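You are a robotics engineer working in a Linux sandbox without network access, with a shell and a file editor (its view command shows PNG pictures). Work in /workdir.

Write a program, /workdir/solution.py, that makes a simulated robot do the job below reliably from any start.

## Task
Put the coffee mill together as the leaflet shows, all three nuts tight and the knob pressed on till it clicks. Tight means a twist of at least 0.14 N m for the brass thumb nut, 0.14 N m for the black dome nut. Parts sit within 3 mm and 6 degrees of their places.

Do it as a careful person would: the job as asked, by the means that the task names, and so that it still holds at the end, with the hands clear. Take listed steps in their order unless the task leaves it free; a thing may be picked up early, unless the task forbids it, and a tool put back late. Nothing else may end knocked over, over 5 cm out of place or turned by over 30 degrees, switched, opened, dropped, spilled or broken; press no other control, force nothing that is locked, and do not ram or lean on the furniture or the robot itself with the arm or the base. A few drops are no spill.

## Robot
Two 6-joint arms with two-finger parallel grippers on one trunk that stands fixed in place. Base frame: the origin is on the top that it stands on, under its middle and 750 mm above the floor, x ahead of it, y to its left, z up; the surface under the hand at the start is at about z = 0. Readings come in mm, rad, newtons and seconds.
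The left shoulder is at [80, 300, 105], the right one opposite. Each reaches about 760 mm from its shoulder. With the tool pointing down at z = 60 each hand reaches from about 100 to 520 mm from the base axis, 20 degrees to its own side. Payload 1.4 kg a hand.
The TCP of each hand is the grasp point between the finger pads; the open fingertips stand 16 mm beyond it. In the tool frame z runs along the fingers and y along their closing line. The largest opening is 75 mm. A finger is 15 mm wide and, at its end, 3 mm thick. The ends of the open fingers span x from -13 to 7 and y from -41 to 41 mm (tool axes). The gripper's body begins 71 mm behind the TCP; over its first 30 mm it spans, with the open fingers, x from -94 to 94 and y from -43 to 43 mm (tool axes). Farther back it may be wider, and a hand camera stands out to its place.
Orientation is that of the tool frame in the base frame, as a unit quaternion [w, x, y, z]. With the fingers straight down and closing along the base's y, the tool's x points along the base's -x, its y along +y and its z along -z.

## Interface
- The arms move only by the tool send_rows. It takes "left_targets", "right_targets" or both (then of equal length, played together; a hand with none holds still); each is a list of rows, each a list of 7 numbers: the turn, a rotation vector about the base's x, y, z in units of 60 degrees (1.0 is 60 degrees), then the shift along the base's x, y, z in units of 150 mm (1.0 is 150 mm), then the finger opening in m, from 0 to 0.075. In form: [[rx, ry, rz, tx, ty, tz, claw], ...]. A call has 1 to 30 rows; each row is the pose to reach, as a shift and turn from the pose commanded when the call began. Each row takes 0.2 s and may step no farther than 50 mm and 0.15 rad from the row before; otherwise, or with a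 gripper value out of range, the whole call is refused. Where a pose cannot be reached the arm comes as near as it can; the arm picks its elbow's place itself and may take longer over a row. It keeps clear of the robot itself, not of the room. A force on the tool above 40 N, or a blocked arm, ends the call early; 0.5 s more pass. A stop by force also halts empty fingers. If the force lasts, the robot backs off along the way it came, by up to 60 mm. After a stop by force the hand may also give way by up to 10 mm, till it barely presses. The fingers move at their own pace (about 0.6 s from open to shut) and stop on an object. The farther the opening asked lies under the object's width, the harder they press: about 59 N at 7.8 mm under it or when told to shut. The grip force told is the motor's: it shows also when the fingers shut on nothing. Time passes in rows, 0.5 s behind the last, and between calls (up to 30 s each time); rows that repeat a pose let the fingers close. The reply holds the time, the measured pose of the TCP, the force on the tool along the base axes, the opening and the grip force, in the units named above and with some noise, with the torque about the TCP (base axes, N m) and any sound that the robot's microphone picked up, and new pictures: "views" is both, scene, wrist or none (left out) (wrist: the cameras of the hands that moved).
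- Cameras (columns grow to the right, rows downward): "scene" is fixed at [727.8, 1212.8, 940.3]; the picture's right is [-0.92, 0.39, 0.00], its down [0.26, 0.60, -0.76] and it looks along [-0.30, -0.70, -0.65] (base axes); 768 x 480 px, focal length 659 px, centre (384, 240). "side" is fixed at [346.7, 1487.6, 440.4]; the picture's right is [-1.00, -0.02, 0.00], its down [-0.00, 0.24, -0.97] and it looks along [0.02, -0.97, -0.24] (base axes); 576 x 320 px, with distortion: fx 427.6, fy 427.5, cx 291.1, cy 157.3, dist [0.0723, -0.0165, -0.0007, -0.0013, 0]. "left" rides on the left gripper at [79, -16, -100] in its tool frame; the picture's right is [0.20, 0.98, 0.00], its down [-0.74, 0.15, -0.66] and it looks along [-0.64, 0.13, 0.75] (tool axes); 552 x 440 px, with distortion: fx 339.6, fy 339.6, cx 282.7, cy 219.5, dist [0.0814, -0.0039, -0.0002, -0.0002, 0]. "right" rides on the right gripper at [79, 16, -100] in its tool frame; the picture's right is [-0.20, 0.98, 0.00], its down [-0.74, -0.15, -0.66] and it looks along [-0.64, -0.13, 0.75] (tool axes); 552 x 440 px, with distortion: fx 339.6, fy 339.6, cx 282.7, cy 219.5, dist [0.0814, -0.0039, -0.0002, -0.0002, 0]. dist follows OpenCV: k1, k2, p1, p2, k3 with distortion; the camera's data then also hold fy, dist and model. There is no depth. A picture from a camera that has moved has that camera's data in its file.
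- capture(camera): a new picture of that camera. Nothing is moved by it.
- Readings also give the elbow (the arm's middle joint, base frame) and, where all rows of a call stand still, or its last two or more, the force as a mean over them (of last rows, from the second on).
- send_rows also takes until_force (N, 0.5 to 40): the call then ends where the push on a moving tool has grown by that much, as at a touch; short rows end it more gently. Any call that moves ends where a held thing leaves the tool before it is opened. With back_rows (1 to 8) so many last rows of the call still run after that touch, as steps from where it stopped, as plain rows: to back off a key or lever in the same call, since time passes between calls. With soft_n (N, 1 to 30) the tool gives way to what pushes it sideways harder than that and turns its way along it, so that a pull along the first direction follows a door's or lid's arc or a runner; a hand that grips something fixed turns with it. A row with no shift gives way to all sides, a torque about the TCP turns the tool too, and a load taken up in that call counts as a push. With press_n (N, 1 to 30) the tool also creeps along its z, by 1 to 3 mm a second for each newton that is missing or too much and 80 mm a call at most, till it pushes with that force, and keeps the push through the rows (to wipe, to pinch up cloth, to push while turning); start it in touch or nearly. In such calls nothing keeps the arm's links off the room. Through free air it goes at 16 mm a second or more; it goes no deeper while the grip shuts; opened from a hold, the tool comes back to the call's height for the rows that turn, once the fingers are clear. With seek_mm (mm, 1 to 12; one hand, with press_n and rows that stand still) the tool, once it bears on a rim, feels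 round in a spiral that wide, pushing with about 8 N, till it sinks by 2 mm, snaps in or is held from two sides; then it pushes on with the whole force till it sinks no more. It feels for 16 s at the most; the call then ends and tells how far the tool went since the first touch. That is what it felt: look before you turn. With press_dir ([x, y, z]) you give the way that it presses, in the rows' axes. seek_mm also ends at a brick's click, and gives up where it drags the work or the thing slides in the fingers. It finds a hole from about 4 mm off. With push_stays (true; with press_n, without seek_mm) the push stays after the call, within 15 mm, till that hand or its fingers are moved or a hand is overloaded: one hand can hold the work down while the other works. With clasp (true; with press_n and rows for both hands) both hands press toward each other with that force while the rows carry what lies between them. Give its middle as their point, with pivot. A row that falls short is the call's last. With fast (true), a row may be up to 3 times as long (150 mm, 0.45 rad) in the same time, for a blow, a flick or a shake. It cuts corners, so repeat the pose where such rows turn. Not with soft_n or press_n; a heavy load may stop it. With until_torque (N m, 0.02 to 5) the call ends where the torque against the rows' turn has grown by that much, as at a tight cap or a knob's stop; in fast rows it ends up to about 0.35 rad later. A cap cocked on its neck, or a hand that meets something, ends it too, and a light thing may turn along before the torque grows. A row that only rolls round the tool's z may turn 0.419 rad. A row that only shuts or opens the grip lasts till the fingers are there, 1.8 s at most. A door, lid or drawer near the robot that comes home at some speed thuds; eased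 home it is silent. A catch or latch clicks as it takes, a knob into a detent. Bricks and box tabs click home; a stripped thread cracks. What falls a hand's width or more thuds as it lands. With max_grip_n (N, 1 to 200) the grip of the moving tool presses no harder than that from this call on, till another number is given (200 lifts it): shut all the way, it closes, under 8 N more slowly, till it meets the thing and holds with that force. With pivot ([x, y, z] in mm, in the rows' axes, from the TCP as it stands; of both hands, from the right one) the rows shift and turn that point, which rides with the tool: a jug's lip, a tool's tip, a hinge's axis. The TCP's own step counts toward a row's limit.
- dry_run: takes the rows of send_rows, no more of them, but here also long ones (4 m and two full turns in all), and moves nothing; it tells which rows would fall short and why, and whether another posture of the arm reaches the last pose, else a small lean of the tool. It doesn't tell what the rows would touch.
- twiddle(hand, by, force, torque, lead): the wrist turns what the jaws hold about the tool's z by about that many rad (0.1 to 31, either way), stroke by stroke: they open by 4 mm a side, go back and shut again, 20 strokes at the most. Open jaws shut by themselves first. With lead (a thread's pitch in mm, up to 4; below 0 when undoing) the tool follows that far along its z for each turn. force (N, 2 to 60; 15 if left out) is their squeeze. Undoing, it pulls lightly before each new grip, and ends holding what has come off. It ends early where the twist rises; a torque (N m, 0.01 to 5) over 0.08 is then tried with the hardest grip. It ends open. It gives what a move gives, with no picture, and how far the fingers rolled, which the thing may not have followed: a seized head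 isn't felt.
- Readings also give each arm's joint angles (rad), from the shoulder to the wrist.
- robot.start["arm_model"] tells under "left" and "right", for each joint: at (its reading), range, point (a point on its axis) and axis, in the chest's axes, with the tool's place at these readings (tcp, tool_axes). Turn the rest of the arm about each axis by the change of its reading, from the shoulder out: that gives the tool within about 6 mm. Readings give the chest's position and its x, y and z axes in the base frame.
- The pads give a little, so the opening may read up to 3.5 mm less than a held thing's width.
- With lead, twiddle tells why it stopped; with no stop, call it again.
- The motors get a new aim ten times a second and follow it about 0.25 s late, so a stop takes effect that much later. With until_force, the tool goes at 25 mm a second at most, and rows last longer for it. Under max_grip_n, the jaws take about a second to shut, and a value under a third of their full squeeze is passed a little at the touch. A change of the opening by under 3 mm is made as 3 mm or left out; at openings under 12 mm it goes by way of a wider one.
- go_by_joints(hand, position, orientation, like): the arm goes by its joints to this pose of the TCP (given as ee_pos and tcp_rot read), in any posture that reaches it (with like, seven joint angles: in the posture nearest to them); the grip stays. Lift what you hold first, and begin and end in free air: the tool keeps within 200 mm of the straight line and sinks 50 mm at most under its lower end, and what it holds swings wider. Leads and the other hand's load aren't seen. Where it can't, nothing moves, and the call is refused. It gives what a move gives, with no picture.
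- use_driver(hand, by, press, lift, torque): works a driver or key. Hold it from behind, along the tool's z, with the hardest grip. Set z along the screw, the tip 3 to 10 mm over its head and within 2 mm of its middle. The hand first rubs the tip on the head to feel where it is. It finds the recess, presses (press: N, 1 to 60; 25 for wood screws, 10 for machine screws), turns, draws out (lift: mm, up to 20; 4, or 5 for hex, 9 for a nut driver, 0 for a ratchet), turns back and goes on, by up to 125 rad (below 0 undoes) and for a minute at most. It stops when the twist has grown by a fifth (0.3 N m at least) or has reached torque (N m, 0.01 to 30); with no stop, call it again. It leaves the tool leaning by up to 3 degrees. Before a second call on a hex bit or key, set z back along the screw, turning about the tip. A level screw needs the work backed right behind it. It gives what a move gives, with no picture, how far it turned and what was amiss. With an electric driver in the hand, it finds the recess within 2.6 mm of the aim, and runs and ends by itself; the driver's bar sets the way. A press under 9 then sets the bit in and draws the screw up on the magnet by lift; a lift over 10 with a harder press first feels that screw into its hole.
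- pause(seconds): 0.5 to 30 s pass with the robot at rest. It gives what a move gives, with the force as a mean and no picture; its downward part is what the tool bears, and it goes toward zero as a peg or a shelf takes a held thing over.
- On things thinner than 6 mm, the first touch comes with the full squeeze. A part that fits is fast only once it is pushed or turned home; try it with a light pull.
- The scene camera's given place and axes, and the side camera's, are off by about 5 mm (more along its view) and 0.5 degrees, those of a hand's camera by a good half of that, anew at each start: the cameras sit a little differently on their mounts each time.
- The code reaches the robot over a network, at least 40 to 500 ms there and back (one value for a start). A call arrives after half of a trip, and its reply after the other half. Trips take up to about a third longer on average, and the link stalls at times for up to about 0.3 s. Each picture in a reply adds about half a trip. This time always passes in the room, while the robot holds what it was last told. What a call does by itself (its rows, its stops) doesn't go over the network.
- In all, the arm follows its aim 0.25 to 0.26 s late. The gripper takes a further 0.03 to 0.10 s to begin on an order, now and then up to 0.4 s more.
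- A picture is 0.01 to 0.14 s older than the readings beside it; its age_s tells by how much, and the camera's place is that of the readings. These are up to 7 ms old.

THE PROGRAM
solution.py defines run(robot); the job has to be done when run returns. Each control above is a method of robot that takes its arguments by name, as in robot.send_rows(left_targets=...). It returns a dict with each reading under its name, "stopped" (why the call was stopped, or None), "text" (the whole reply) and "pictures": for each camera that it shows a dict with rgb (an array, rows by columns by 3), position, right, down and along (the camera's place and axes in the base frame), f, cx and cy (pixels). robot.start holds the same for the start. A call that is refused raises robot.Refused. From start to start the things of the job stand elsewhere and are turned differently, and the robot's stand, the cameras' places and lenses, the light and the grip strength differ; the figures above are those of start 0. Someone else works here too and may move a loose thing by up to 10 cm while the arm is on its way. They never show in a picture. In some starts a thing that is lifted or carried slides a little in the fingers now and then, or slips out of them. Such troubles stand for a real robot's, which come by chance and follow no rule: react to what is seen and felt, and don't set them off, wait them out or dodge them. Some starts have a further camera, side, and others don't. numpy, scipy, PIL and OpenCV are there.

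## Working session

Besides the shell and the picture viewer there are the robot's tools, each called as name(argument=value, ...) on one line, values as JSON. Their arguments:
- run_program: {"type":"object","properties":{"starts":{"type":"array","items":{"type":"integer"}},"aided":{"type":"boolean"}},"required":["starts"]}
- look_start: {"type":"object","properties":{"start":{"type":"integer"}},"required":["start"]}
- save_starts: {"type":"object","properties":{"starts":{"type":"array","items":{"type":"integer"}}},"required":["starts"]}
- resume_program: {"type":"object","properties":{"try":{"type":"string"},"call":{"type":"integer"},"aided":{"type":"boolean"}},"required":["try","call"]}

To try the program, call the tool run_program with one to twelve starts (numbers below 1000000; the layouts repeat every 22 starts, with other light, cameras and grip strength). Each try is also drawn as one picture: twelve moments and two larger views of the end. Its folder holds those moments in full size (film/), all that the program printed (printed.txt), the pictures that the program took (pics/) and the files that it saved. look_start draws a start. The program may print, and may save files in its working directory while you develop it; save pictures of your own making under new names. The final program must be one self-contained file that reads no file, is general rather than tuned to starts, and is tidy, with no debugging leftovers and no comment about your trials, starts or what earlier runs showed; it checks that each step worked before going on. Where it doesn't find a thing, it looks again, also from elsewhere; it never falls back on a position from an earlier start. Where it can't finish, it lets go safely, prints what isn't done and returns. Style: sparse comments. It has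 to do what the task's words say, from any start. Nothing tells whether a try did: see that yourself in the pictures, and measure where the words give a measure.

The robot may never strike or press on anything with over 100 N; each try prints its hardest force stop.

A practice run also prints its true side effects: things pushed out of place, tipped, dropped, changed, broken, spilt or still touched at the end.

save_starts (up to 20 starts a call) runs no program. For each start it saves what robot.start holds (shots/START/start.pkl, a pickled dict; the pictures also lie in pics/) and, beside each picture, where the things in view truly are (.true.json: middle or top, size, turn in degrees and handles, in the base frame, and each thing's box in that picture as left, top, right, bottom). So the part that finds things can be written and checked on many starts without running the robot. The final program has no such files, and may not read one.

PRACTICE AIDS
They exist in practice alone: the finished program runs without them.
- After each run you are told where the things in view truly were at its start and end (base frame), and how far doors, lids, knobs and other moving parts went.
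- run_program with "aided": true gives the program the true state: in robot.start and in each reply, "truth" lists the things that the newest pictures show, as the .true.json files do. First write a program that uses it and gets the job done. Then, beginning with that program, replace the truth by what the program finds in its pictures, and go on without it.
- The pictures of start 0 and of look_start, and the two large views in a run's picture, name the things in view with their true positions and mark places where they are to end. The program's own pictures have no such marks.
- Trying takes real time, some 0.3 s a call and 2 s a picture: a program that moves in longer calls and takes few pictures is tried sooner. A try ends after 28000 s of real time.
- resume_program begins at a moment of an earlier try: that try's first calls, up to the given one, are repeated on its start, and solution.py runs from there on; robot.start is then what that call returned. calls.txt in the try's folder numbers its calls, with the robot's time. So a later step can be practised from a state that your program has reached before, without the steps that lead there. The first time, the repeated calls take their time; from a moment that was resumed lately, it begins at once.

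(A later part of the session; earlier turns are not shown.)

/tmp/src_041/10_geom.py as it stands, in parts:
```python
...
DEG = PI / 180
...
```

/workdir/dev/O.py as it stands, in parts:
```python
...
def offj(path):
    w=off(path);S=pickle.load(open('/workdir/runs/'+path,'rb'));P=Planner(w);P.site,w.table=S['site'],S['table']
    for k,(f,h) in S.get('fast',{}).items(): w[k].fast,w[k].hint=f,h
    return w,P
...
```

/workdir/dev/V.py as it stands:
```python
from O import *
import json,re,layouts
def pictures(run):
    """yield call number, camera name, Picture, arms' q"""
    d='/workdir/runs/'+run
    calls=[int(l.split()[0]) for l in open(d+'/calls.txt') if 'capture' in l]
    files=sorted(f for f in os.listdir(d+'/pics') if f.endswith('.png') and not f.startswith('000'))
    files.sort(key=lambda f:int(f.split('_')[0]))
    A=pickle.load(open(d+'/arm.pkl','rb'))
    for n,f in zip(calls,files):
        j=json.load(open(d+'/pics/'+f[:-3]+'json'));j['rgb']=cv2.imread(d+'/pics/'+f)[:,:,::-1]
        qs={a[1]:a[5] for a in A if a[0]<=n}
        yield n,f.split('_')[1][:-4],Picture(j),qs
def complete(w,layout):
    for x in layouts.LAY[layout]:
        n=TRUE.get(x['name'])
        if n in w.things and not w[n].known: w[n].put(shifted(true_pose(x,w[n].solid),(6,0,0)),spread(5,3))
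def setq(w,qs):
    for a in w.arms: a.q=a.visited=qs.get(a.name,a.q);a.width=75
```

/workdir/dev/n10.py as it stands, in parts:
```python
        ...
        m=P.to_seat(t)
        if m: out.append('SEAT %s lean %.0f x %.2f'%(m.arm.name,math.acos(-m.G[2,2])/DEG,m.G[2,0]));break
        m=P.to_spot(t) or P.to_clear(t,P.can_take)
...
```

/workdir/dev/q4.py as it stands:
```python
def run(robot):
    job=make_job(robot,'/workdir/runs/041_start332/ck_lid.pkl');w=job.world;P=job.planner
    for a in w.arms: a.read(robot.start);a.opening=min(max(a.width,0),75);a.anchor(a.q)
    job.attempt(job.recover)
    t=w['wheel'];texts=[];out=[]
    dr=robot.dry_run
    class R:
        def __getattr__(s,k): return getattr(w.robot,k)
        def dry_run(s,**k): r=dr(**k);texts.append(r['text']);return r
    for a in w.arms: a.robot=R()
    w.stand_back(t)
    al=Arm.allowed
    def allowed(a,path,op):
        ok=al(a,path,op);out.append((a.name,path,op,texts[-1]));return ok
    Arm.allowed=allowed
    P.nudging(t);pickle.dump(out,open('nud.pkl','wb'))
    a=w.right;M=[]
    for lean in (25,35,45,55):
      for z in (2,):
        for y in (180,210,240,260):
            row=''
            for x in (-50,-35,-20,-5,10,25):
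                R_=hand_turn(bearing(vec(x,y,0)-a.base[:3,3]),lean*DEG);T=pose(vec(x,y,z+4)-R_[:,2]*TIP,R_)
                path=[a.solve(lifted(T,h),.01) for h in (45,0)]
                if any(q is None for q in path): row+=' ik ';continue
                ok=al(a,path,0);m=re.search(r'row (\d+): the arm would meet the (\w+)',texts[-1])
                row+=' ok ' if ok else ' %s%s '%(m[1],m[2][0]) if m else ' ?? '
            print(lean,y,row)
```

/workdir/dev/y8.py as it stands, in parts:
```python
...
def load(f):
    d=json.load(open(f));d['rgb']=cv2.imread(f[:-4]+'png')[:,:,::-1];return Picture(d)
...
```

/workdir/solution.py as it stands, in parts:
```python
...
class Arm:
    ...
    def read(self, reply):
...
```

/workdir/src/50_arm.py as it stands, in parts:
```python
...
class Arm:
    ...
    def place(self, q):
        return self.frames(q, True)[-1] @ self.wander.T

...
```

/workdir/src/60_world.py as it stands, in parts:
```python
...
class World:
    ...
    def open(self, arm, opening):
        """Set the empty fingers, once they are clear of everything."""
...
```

```bash
cd /workdir/dev; cat ../runs/051_start332/printed.txt; cat > k6.py <<'E'
from V import *
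w,P=offj('041_start332/ck_lid.pkl')
out=pickle.load(open('/workdir/runs/051_start332/nud.pkl','rb'));print(len(out))
for name,path,op,text in out[::4]:
    a=w.left if name=='left' else w.right;A,B=a.place(path[1]),a.place(path[-1])
    print(name,op,A[:3,3].round(),B[:3,3].round(),'lean %.0f'%(math.acos(-A[2,2])/DEG),path[1][5].round(1),text[text.find('(row'):][:70])
E
python k6.py
```

```text
25 180  7r  9r  9r  9r  9r  9r 
25 210  ok  11r  9r  9r  9r  9r 
25 240  9r  9o  9o  9o  9o  9o 
25 260  ik  ik  ik  ik  ik  ik 
35 180  7r  8r  9r  9r  9r  9r 
35 210  7r  11r  9r  9r  9r  9r 
35 240  12r  11r  9r  9r  9o  9r 
35 260  12r  9o  9o  9o  9o  9o 
45 180  7r  7r  8r  9r  9r  9r 
45 210  7r  8r  9r  9r  9r  9r 
45 240  8r  9r  9r  9r  9r  9r 
45 260  12r  9r  9r  9o  9r  9o 
55 180  7r  7r  8r  8r  9r  9r 
55 210  7r  8r  8r  9r  9r  9r 
55 240  8r  9r  9r  9r  9r  9r 
55 260  11r  9r  9r  9r  9r  9o 
87
left 0 [-26. 250.  15.] [ 46. 124.  15.] lean 9 -1.0 (row 9: the arm would meet the robot's body; short by 9.0 mm and 0.017
left 0 [-19. 252.  15.] [  9. 146.  15.] lean 18 -1.1 (row 9: the arm would meet the robot's body; short by 8.0 mm and 0.035
left 0 [-19. 253.  15.] [ 19. 112.  15.] lean 15 -1.1 (row 9: the arm would meet the robot's body; short by 12.0 mm and 0.03
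left 14 [-39. 250.  16.] [ 69. 141.  16.] lean 12 1.4 (row 11: the arm would meet the robot's body; short by 9.0 mm and 0.0 
left 14 [-28. 238.  16.] [ 69. 141.  16.] lean 12 1.3 (row 11: the arm would meet the robot's body; short by 18.0 mm and 0.0
left 0 [-34. 244.  15.] [ 69. 141.  15.] lean 12 -1.1 (row 15: the arm would meet the robot's body; short by 15.0 mm and 0.0
left 0 [-34. 243.  15.] [ 69. 140.  15.] lean 15 1.5 (row 11: the arm would meet the robot's body; short by 6.0 mm and 0.0 
left 0 [-31. 256.  15.] [ 28. 154.  15.] lean 15 -1.1 (row 11: the arm would meet the robot's body; short by 15.0 mm and 0.0
left 0 [-23. 243.  15.] [ 28. 154.  15.] lean 12 -1.1 (row 11: the arm would meet the robot's body; short by 25.0 mm and 0.0
left 14 [ -1. 252.  17.] [-22. 174.  17.] lean 18 0.4 (row 9: the arm would meet the robot's body; short by 22.0 mm and 0.07
left 0 [-21. 260.  15.] [  2. 175.  15.] lean 18 -1.1 (row 9: the arm would meet the robot's body; short by 11.0 mm and 0.03
left 0 [-17. 244.  15.] [  2. 175.  15.] lean 18 -1.2 (row 9: the arm would meet the robot's body; short by 4.0 mm and 0.017
left 14 [-34. 243.  17.] [ 44. 165.  17.] lean 15 1.4 (row 12: the arm would meet the robot's body; short by 20.0 mm and 0.0
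left 14 [-29. 238.  17.] [ 44. 165.  17.] lean 15 1.3 (row 11: the arm would meet the robot's body; short by 7.0 mm and 0.0 
left 0 [-34. 244.  15.] [ 43. 166.  15.] lean 15 -1.1 (row 15: the arm would meet the robot's body; short by 3.0 mm and 0.0 
left 0 [-34. 243.  15.] [ 44. 165.  15.] lean 15 1.5 (row 11: the arm would meet the robot's body; short by 6.0 mm and 0.0 
left 0 [-27. 250.  15.] [ 13. 180.  15.] lean 12 -1.1 (row 9: the arm would meet the robot's body; short by 5.0 mm and 0.017
left 0 [-23. 242.  15.] [ 13. 180.  15.] lean 15 -1.2 (row 16: the arm would meet the robot's body; short by 8.0 mm and 0.0 
left 14 [-34. 244.  16.] [ 23. 187.  16.] lean 12 1.4 (row 11: the arm would meet the robot's body; short by 14.0 mm and 0.0
left 0 [-39. 249.  15.] [ 23. 187.  15.] lean 12 1.5 (row 11: the arm would meet the robot's body; short by 15.0 mm and 0.0
left 0 [-34. 244.  15.] [ 23. 187.  15.] lean 12 -1.1 (row 16: the arm would meet the robot's body; short by 3.0 mm and 0.0 
left 0 [-28. 238.  15.] [ 23. 187.  15.] lean 12 -1.1 (row 16: the arm would meet the robot's body; short by 9.0 mm and 0.0 
```

```bash
cd /workdir && python dev/build.py && wc -l solution.py src/*.py && awk 'length>120' solution.py | head; cat dev/build.py; ls runs | tail -20
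```

```text
  3116 solution.py
   146 src/10_geom.py
   178 src/20_solids.py
    87 src/25_parts.py
   220 src/30_vision.py
    82 src/40_belief.py
   284 src/50_arm.py
   480 src/60_world.py
   188 src/70_search.py
   526 src/75_planning.py
   257 src/78_finder.py
   241 src/80_handling.py
   427 src/90_job.py
  6232 total
import glob,sys
def source(extra=''):
    return ''.join(open(f).read() for f in sorted(glob.glob('/workdir/src/*.py')))+extra
if __name__=='__main__':
    open('/workdir/solution.py','w').write(source(''.join(open(f).read() for f in sys.argv[1:])))
041_start335
041_start337
041_start338
041_start340
041_start341
041_start343
041_start344
041_start347
041_start349
041_start351
042_start2
043_start2
044_start2
045_start2
046_start332
047_start332
048_start332
049_start332
050_start332
051_start332
```

```bash
cd /workdir && cat src/90_job.py
```

```text
# ---------------------------------------------------------------- the job

WEIGHT = 13.0
IN_SLOT = spread((0.7, 2.2, 0.25), (0.3, 0.3, 0.6))
DROOP = turned(np.eye(4), vec(0, 12.5 * DEG, 0), vec(19.5, 0, 0))


class Job:
    def __init__(self, robot):
        self.world = World(robot)
        self.planner, self.finder, self.undo = Planner(self.world), Finder(self.world), {}
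        self.troubles, self.balks, self.surveyed, self.pointings = 0, 0, False, 0

    # ------------------------------------------------------------ taking and putting down

    def grasp(self, move):
        """Shut the fingers on a thing as planned. False if it isn't where it was thought to be."""
        world, arm, thing, hold, G = self.world, move.arm, move.thing, move.hold, move.G
        was, rise = thing.T, self.planner.rise(thing)
        self.planner.tried.append(was @ G)
        world.open(arm, hold.opening + 4 * (hold.shut == 0))
        world.travel(arm, arm.nearest(lifted(was @ G, rise), 10))
        if not world.check(arm, thing) or norm(twist(was @ G, thing.T @ G) * (1, 1, 1, 50, 50, 50)) > 22:
            return False
        path, others = [arm.nearest(lifted(thing.T @ G, h), 2) for h in (15, 0)], world.obstacles(skip=[thing])
        if any(q is None for q in path) or world.room(arm, path, hold.opening, None, others, -2) < -2:
            return False
        arm.opening = hold.opening
        arm.line(lifted(thing.T @ G, min(rise, 22)))
        if not world.look(arm, thing)[thing]:
            world.rise(arm, rise)
            thing.lose(thing.middle)
            return False
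        goal = lifted(thing.T @ G, 1)
        if arm.line(goal, 6) and norm(arm.miss(goal, PAD)) < 9:
            world.look(arm, thing)
            arm.settle(thing.T @ G, 0.8)
            arm.jaws(hold.shut)
            if abs(arm.width + 1.5 * (1 if hold.shut == 0 else -1) - hold.width) < 4:
                self.balks = 0
                return True
            arm.jaws(hold.opening)
        self.balks += 1
        self.planner.whim += 0.5
        world.rise(arm, rise)
        return False

    def take(self, move):
        world, arm, thing, rise = self.world, move.arm, move.thing, self.planner.rise(move.thing)
        if not self.grasp(move):
            return False
        origin = self.undo[thing].goal if thing.on(world["body"]) and thing in self.undo else thing.T
        self.undo[thing] = Move(arm, thing, move.hold, move.G, thing.T if thing.name == "body" else origin)
        world.attach(arm, thing, apply(move.G, PAD))
        start, arm.load, arm.heard = arm.T, WEIGHT * (thing.name == "body"), ""
        if not arm.line(lifted(start, rise), 8, 15):
            raise Stuck(f"the {thing.name} is held fast")
        world.watch(arm)
        return True

    def put(self, move):
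        """Set the held thing down on the table at the move's goal."""
        world, arm, thing = self.world, move.arm, move.thing

        def tool(height):
            return lifted(move.goal @ inv(thing.node.T), height)

        if thing.name != "body":
            world.travel(arm, arm.nearest(tool(RISE), 15))
        world.look(arm, *world.near(move.goal[:3, 3]))
        arm.line(tool(8), 10, 15)
        for depth in (3, 8):
            arm.line(tool(-depth), 5, 10)
            if thing.T[2, 3] - move.goal[2, 3] > 1.5 - depth:
                break
        self.let_go(arm, move.hold.opening, None)
        world.rise(arm, RISE)
        world.check(arm, thing)

    def let_go(self, arm, opening, parent):
        thing, arm.held, arm.load = arm.held, None, 0.0
        arm.follow([arm.q], 8)
        if parent:
            thing.hang(parent, SNUG)
        else:
            thing.lay(thing.T, 2)
        arm.jaws(opening)

    def shift(self, move):
        if self.take(move):
            self.put(move)

    def fetch(self, thing):
        """Get a part into a hand that can fit it; it may have to be brought nearer, turned or freed first."""
        planner = self.planner
        for _ in range(12):
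            self.finder.find_lost()
            move = self.balks < 2 and (planner.to_seat(thing) or self.world.stand_back() and planner.to_seat(thing))
            if move and self.take(move):
                return move
            if not move:
                self.rearrange(thing)
        raise Stuck(f"the {thing.name} could not be taken")

    def rearrange(self, thing):
        """Carry or push a thing to a better place, or clear away what prevents that."""
        planner, balked = self.planner, self.balks > 1
        try:
            self.world.stand_back(thing)
            self.balks *= not balked
            if balked and self.nudge(thing):
                return
            move = planner.to_spot(thing) or planner.to_clear(thing, planner.can_take)
            if not move and self.nudge(thing):
                return
            move = move or planner.to_clear(thing, planner.nudging)
            if not move:
                thing.lose(thing.middle)
                raise Stuck(f"the {thing.name} is out of reach")
            self.shift(move)
        finally:
            for arm in self.world.arms:
                arm.rest = arm.usual_rest

    def nudge(self, thing):
        """Push or draw a thing over the table. False if there is no way to."""
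        world, was, plan = self.world, thing.middle, self.planner.nudging(thing)
        if not plan:
            return False
        arm, width, T, push = plan
        if not arm.held:
            world.open(arm, width)
        world.travel(arm, arm.nearest(lifted(T, RISE), 10))
        if world.check(arm, thing) and norm(thing.middle - was) < 15:
            T = shifted(T, (thing.middle - was) * (1, 1, 0))
            arm.line(lifted(T, RISE), within=12)
            arm.load = -1.5
            arm.line(T, 8, 12)
            arm.line(shifted(T, push), 7, 12)
            arm.load = 0.0
            world.rise(arm, RISE + 10)
            thing.lose(thing.middle + push / 2)
        return True

    def draw_in(self):
        """Use the spindle, while it is in the hand, as a hook for what lies beyond the fingers' reach."""
        planner = self.planner
        for _ in range(6):
            far = [t for t in planner.loose() if planner.remoteness(t.middle) > 690]
            far = [t for t in far if planner.remoteness(t.middle) > 735 or not planner.can_take(t, planner.loose())]
            if not any(map(self.nudge, far)):
                return
            self.finder.find_lost()

    # ------------------------------------------------------------ the steps

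    def place_body(self, body):
        planner = self.planner
        if any(t.parent is body for t in self.world.things.values()):
            planner.site, body.done = body.T, True
            return
        moved = np.array([planner.choose_site()])
        for _ in range(10):
            self.finder.find_lost()
            blockers = [thing for thing, blocks, _ in planner.in_the_way(planner.site[None], moved) if blocks[0]]
            if blockers:
                self.rearrange(blockers[0])
                continue
            if moved[0]:
                move = planner.to_site(planner.site)
                if not move:
                    break
                if not self.take(move):
                    continue
                move.arm.follow(move.path, 16)
                self.put(move)
                if not body.known or norm(twist(planner.site, body.T) * (1, 1, 1, 150, 150, 150)) > 30:
                    break
            planner.site, body.done = body.T, True
            return
        raise Stuck("the body could not be set in a good place")

    def insert(self, thing):
        """Fetch a part and bring it into its seat; it is still held."""
        move = self.fetch(thing)
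        if thing.name == "spindle":
            self.draw_in()
        for wary in (thing.name == "knob", True):
            fitting = Fitting(self.world, move)
            if fitting.lower(wary) or thing.name == "knob" and fitting.snapped():
                return move, fitting
            fitting.withdraw()
        self.planner.tried.append(fitting.tool_at(fitting.seat.rest))
        if thing.name == "drawer":
            self.surveyed = self.world["body"].done = False
        raise Stuck(f"the {thing.name} does not go in")

    def release(self, move, fitting, height):
        """Let go of a part, which then comes to rest at this height in its seat."""
        thing, seat = move.thing, fitting.seat
        place = move.goal @ seat.frame @ flat(0, 0, fitting.turn, height) @ inv(seat.frame)
        if thing.name == "crank":
            place = place @ DROOP
        self.let_go(move.arm, move.hold.opening, fitting.parent)
        thing.put(place, spread((0.6, 0.6, 0.4), (0.5, 0.5, 2)), fitting.parent, LOOSE.get(thing.name, SNUG))
        self.world.rise(move.arm, 28)
        self.world.watch(move.arm, fitting.parent)

    def seated(self, arm, thing):
        """Whether the camera shows a part in its seat; a crank that isn't screwed down yet droops."""
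        if not self.world.check(arm, thing):
            return False
        seat, T, droops = SEATS[thing.name], thing.node.T, thing.name == "crank"
        miss = seat.frame[:3, :3].T @ (T[:3, 3] - seat.place)
        return abs(miss[2] - 3.3 * droops) < 2.4 and norm(miss[:2]) < 2.8 and tilt_of(T) < (16 if droops else 4) * DEG

    def fit(self, thing):
        if thing.parent is self.world[SEATS[thing.name].parent]:
            arm = self.finder.approach(thing.middle, unit(thing.middle * (1, 1, 0)) - 1.5 * UP, 170, [thing])
            thing.done = bool(arm) and self.seated(arm, thing)
        if not thing.done:
            move, fitting = self.insert(thing)
            self.release(move, fitting, 0.0)
            thing.done = self.seated(move.arm, thing)

    def fit_drawer(self, drawer):
        world, seat = self.world, SEATS["drawer"]
        if drawer.parent is None:
            move, fitting = self.insert(drawer)
            self.release(move, fitting, fitting.offset()[2])
        for beyond in (12, 30, 55):
            if not drawer.known:
                return
            arm, poses = self.planner.pushing(drawer)
            world.open(arm, 0)
            world.travel(arm, arm.nearest(poses[0]))
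            if not world.check(arm, drawer):
                return
            arm, poses = self.planner.pushing(drawer, arm)
            arm.line(poses[1])
            arm.line(poses[2], 8)
            arm.play([arm.q + arm.yielded(arm.q, world["body"].T[:3, 1] * beyond / 3, (0, 0, 8))], 8)
            gap = (arm.T[:3, 3] - poses[2][:3, 3]) @ -world["body"].T[:3, 1]
            drawer.put(pose(np.add(seat.place, (0, -max(gap, 0), 0))), 2 * IN_SLOT, world["body"], IN_SLOT)
            arm.line(shifted(poses[2], world["body"].T[:3, 1] * -(max(gap, 0) + 10)), 10)
            world.rise(arm, RISE)
            world.watch(arm, world["body"])
            if self.seated(arm, drawer):
                drawer.done = True
                return

    def take_on(self, nut):
        """Bring open fingers down round a nut, ready to turn it."""
        world, dome = self.world, nut.name == "dome"
        obstacles = world.obstacles(skip=[nut, world["crank"]] if dome else [nut])
        crank = yaw_of(world["crank"].T) if dome and not nut.fast else None
        plan = self.planner.turning(nut, world["body"].T, obstacles, crank)
        if not plan:
            raise Stuck(f"there is no room to turn the {nut.name}")
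        turning = Turning(world, nut, *plan[1:])
        turning.enter()
        return turning

    def fit_nut(self, nut):
        """Screw a nut on. The spindle would spin with the dome nut, so the other hand bars the crank's way."""
        world, seat, crank = self.world, SEATS[nut.name], self.world["crank"]
        if nut.parent is None:
            move, fitting = self.insert(nut)
            self.release(move, fitting, seat.rest)
        turning = self.take_on(nut)
        helper = world.other(turning.arm)
        if turning.post:
            world.open(helper, 0)
            world.travel(helper, helper.nearest(turning.post[0]), False)
            world.watch(helper, world["hopper"])
            helper.line(turning.post[1])
            crank.lose(crank.middle)
        tight = turning.tighten()
        nut.put(pose(seat.place), spread((0.4, 0.4, 0.3), 0.5), nut.parent, spread((1, 1, 4), 2))
        turning.leave()
        if turning.post:
            helper.line(turning.post[0], 8, 20)
            world.park(helper)
        nut.fast = nut.done = self.seated(turning.arm, nut) and tight

    def swing_crank(self):
        """Turn the crank by its nut to where the leaflet has it."""
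        world, crank = self.world, self.world["crank"]
        for _ in range(3):
            if abs(self.crank_error()) < 6 * DEG:
                return
            turning = self.take_on(world["dome"])
            turn = self.crank_error()
            try:
                turning.turn_by(turn)
            finally:
                crank.lose(crank.middle)
            turning.leave()
            self.finder.find_lost()

    def fit_knob(self, knob):
        if knob.parent is None:
            self.swing_crank()
            move, fitting = self.insert(knob)
        else:
            move = self.grip([knob.T])
            move.goal, move.arm.heard = flat(*SEATS["knob"].place[:2], yaw_of(knob.node.T), SEATS["knob"].place[2]), ""
            self.world.attach(move.arm, knob, apply(move.G, PAD))
            fitting = Fitting(self.world, move)
        try:
            fitting.press()
        finally:
            knob.fast |= fitting.snapped()
            if move.arm.holds and (knob.fast or fitting.offset()[2] < fitting.seat.clear):
                self.release(move, fitting, 0.0 if knob.fast else fitting.offset()[2])
        knob.done = self.seated(move.arm, knob) and knob.fast

    def grip(self, way):
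        """Shut the fingers on the knob where it is, in a grip that can follow these poses."""
        ways = np.array([[way[-1], lifted(way[-1], 28)]])
        move = self.planner.choose(self.world["knob"], way[-1:], ways, np.zeros(1), SEATS["knob"])
        if not move or not self.grasp(move):
            raise Stuck("the knob could not be gripped")
        return move

    def crank_error(self):
        return wrap(yaw_of(self.world["body"].T) - yaw_of(self.world["crank"].T))

    def point_crank(self):
        """Lead the crank round by its knob, toward where the leaflet has it."""
        world, knob = self.world, self.world["knob"]
        turn, axis = np.clip(self.crank_error(), -30 * DEG, 30 * DEG), world["spindle"].T[:3, 3]
        way = [shifted(knob.T, apply(turned(np.eye(4), UP * a, axis), knob.middle) - knob.middle)
               for a in np.linspace(0, turn, 4)[1:]]
        move = self.grip(way)
        arm, G = move.arm, inv(knob.T) @ move.arm.T
        for T in way:
            arm.line(T @ G, 6)
        arm.settle(way[-1] @ G, 1.0, counts=(1, 1, 0))
        arm.jaws(move.hold.opening)
        world.spin(bearing(apply(arm.T @ inv(G), knob.solid.middle) - axis))
        world.rise(arm, 28)
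        world.check(arm, world["crank"])

    # ------------------------------------------------------------ the whole

    def put_back(self, move):
        if move.thing.name == "spindle" and tilt_of(move.goal) < 20 * DEG:
            move = Move(move.arm, move.thing, move.hold, move.G, inv(self.world["block"].T) @ move.goal)
            fitting = Fitting(self.world, move, STAND)
            fitting.lower()
            self.release(move, fitting, 0.0)
        else:
            self.put(move)

    def recover(self):
        """Empty the hands and take them out of the way."""
        world = self.world
        for arm in sorted(world.arms, key=lambda a: a.T[2, 3]):
            thing, arm.load = arm.held, WEIGHT * (arm.held is world["body"])
            if thing and not arm.holds:
                arm.held, arm.load = None, 0.0
                thing.lose(thing.middle)
            elif thing:
                world.rise(arm, 30)
                self.put_back(self.undo[thing])
            elif arm.width > 5 and arm.squeeze > 5:
                arm.jaws(arm.width + 12)
            if norm((arm.q - arm.rest) * LEVER) > 30:
                world.rise(arm, RISE)
        for arm in world.arms:
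            world.park(arm)

    def advance(self):
        """Do the first step that is still open. False if there is none."""
        world = self.world
        self.finder.find_lost()
        thing = next((world[name] for name in ("body", *SEATS) if not world[name].done), None)
        if thing:
            steps = {"body": self.place_body, "drawer": self.fit_drawer, "nut": self.fit_nut, "dome": self.fit_nut,
                     "knob": self.fit_knob}
            steps.get(thing.kind, self.fit)(thing)
            if not thing.done:
                raise Stuck(f"the {thing.name} is not in its place")
        elif abs(self.crank_error()) > (1.5 + self.pointings / 2) * DEG and self.pointings < 8:
            self.pointings += 1
            self.point_crank()
        else:
            return False
        return True

    def attempt(self, action):
        """Whether an action went through."""
        try:
            action()
            return True
        except (Stuck, self.world.robot.Refused) as trouble:
            print(trouble)
            return False

    def work(self):
        if any(arm.held for arm in self.world.arms):
            self.recover()
        if not self.surveyed:
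            self.finder.survey()
            self.surveyed = True
        while self.advance():
            self.troubles, self.planner.whim, self.planner.tried = 0, 0.0, []

    def run(self):
        for arm in self.world.arms:
            self.attempt(lambda: self.world.wake(arm))
        for _ in range(30):
            if self.attempt(self.work) or self.troubles > 6:
                break
            self.troubles += 1
            self.planner.whim += 0.5
            self.attempt(self.recover)
        for _ in range(3):
            if self.attempt(self.recover):
                break
        missing = [name for name in SEATS if not (self.world[name].done and self.world[name].known)]
        print("Not in place: " + ", ".join(missing) if missing else "The mill is put together.")


def run(robot):
    Job(robot).run()
```

```bash
cd /workdir && python dev/build.py dev/H.py dev/F0.py dev/x10.py && cat dev/F0.py dev/x10.py | head -120 && python -c "import ast;ast.parse(open('solution.py').read())"
```

```text
# ---- stub finder (truth) and tracing
def tr(cls,name,show=lambda s,r,*a,**k:''):
    f=getattr(cls,name)
    def g(s,*a,**k):
        r=f(s,*a,**k)
        try: x=show(s,r,*a,**k)
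        except Exception as e: x='?'+repr(e)
        if x is not None: P_(' ',name,x)
        return r
    setattr(cls,name,g)
def pol(w,T): d=T[:3,3]-w.left.base[:3,3];return '%d/%d/%d'%(math.hypot(*d[:2]),bearing(d)/DEG,yaw_of(T)/DEG)
def mv(m): return m and '%s %s w%.0f lean%.0f q%s'%(m.thing.name,m.arm.name,m.hold.width,math.acos(-m.G[2,2])/DEG,m.arm.solve(m.thing.T@m.G,0))
tr(Planner,'to_seat',lambda s,r,t:mv(r) or 'none '+t.name)
tr(Planner,'to_spot',lambda s,r,t,*a:r and mv(r)+' to '+pol(s.world,r.goal)+' tilt%d'%(tilt_of(r.goal)/DEG) or 'none '+t.name)
tr(Planner,'choose_site',lambda s,r:(r,pol(s.world,s.world['body'].T),pol(s.world,s.site)))
tr(Job,'take',lambda s,r,m:(r,m.thing.name,m.arm.width,'level %.1f/%.1f'%(min(apply(inv(m.hold.frame)@inv(m.thing.T)@m.arm.T,[(-5.4,0,TIP),(5.9,0,TIP)])[:,2]),m.hold.level),'call',s.world.robot.n,'t',s.world.robot.last['time_s'],versus(s.world,m.thing.name)))
tr(Planner,'nudging',lambda s,r,t,*a:r and (t.name,pol(s.world,t.T),r[0].name,r[1],'lean',math.acos(-r[2][2,2])/DEG,r[2][:3,3],r[3]))
tr(Job,'put',lambda s,r,m:(m.thing.name,f6(twist(m.goal,m.thing.T)).round(1),versus(s.world,m.thing.name)))
tr(Job,'seated',lambda s,r,a,t,*k:(r,t.name,t.node.T[:3,3]-SEATS[t.name].place,'tilt %.1f'%(tilt_of(t.node.T)/DEG),versus(s.world,t.name)))
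tr(Fitting,'sink',lambda s,r,h:'%.1f %s F%s'%(h,f6(s.offset()).round(1),s.arm.force))
tr(Fitting,'peck',lambda s,r,g:(g,r,f6(s.offset()).round(1)))
tr(Fitting,'press',lambda s,r:(s.snapped(),f6(s.offset()).round(1)))
tr(Turning,'stroke',lambda s,r,a,b,f,*k,**kk:'%d>%d at %d f%s %s tq %.2f h%.1f w%.1f'%(a/DEG,b/DEG,s.at/DEG,f,r,s.arm.torque[2],s.height,s.arm.width))
tr(Fitting,'rub',lambda s,r,g,*a:(g,r,f6(s.offset()).round(1)))
tr(Turning,'tighten',lambda s,r:(r,s.thing.name,s.arm.name,s.G[2,2]))
def truth_of(w,t,m):
    c=[x for x in w.robot.truth or [] if TRUE.get(x['name'])==t.kind];x=min(c,key=lambda x:norm(x['centre']-m),default=None)
    return x and ((m-x['centre']).round(0),x['yaw'],x['tilt'])
tr(Finder,'note',lambda s,r,t,f,c:(t.name,'worth %.2f'%f.worth,t.middle.round(0),'yaw %.0f tilt %.0f'%(yaw_of(t.T)/DEG,tilt_of(t.T)/DEG),truth_of(s.world,t,t.middle)))
tr(Finder,'inspect',lambda s,r,t,p,*a,**k:None if t.known else ('NOTHING',t.name,p.round(0),truth_of(s.world,t,p),s.world.robot.n))
tr(Finder,'turn',lambda s,r,t,a:a)
tr(Finder,'recognise',lambda s,r,a,t,*k:None if t.known else (t.name,r and round(r.worth,2),s.world.robot.n))
tr(Finder,'face',lambda s,r,t:('yaw %.0f'%(yaw_of(t.T)/DEG),truth_of(s.world,t,t.middle)))
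tr(Finder,'in_seat',lambda s,r,t,st:r and (t.name,t.node.T[:3,3]-st.place,yaw_of(t.node.T)/DEG) or None)
tr(Finder,'follow_up',lambda s,r,v,n:(n,[t.name for t in s.lost()],s.world.robot.n,'real %.0f'%(time.time()-s.world.robot.t0)))
look0=Fitting.look
def look(s,keenly=False,across=False,touch=None):
    a=s.offset();r=look0(s,keenly,across,touch)
    if across: P_('  ACROSS',s.thing.name,r,f6(a).round(1),'->',f6(s.offset()).round(1),s.world.robot.n)
    return r
Fitting.look=look
boards0=View.boards
def boards(s,*a):
    r=boards0(s,*a);P_('  boards',s.arm and s.arm.name,[(round(f.worth,2),f.place[:2,3].round(),round(yaw_of(f.place)/DEG)) for f in r[:2]]);return r
View.boards=boards
tr(Job,'point_crank',lambda s,r:s.crank_error()/DEG)
tr(Job,'swing_crank',lambda s,r,*a:s.crank_error()/DEG)
tr(World,'orient',lambda s,r,*a:('TURNED',r) if r else None)
tr(World,'stand_back',lambda s,r,*a:(r,[round(x.rest[0],2) for x in s.arms]))
tr(Thing,'lose',lambda s,r,p:('LOST',s.name,p.round(0)))
def ck(w,name,job):
    S=dict(n=w.robot.n,cov=w.belief.cov,nodes=[(n.T,n.total) for n in w.belief.nodes],site=job.planner.site,table=w.table,fast={k:(t.fast,t.hint) for k,t in w.things.items()},
      things={k:(t.parent and t.parent.name,t.known,t.done,t.slack) for k,t in w.things.items()},
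      arms=[(a.q,a.aim,a.bias,a.visited,a.opening,a.held and a.held.name,(a.held_width,a.load)) for a in w.arms])
    pickle.dump(S,open('ck_%s.pkl'%name.replace(' ',''),'wb'));save_arm(); P_('== CK',name,'call',w.robot.n,'t',w.robot.last['time_s'],'real %.0f'%(time.time()-w.robot.t0))
def make_job(robot,path=None):
    if path:
        w=restore(robot,path);S=pickle.load(open(path,'rb'));job=Job.__new__(Job);job.world=w;job.planner=Planner(w);job.finder=Finder(w);job.planner.site,w.table=S['site'],S['table'];job.undo={};job.troubles=job.balks=job.pointings=0;job.surveyed=True;w.wake=lambda a:None
        for k,(f,h) in S.get('fast',{}).items(): w[k].fast,w[k].hint=f,h
    else:
        pickle.dump(robot.start,open('start.pkl','wb'));job=Job(Proxy(robot))
    return job
advance0=Job.advance
def advance(s):
    w=s.world
    if not hasattr(s,'ck0'): s.ck0=1;ck(w,'survey',s)
    n=next((n for n in ('body',*SEATS) if not w[n].done),'end');r=advance0(s);ck(w,n,s);return r
Job.advance=advance
def attempt(s,action):
    import traceback
    try: action();return True
    except (Stuck,s.world.robot.Refused) as e:
        P_('!! TROUBLE',repr(e),'call',s.world.robot.n,' '.join(f.name for f in traceback.extract_tb(e.__traceback__) if f.name not in('g','attempt')));print(e);return False
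Job.attempt=attempt
def run(robot):
    job=make_job(robot,globals().get('RESUME'))
    try: job.run()
    finally: save_arm()
    P_('crank error',job.crank_error()/DEG);print('t',job.world.robot.last['time_s'])
```

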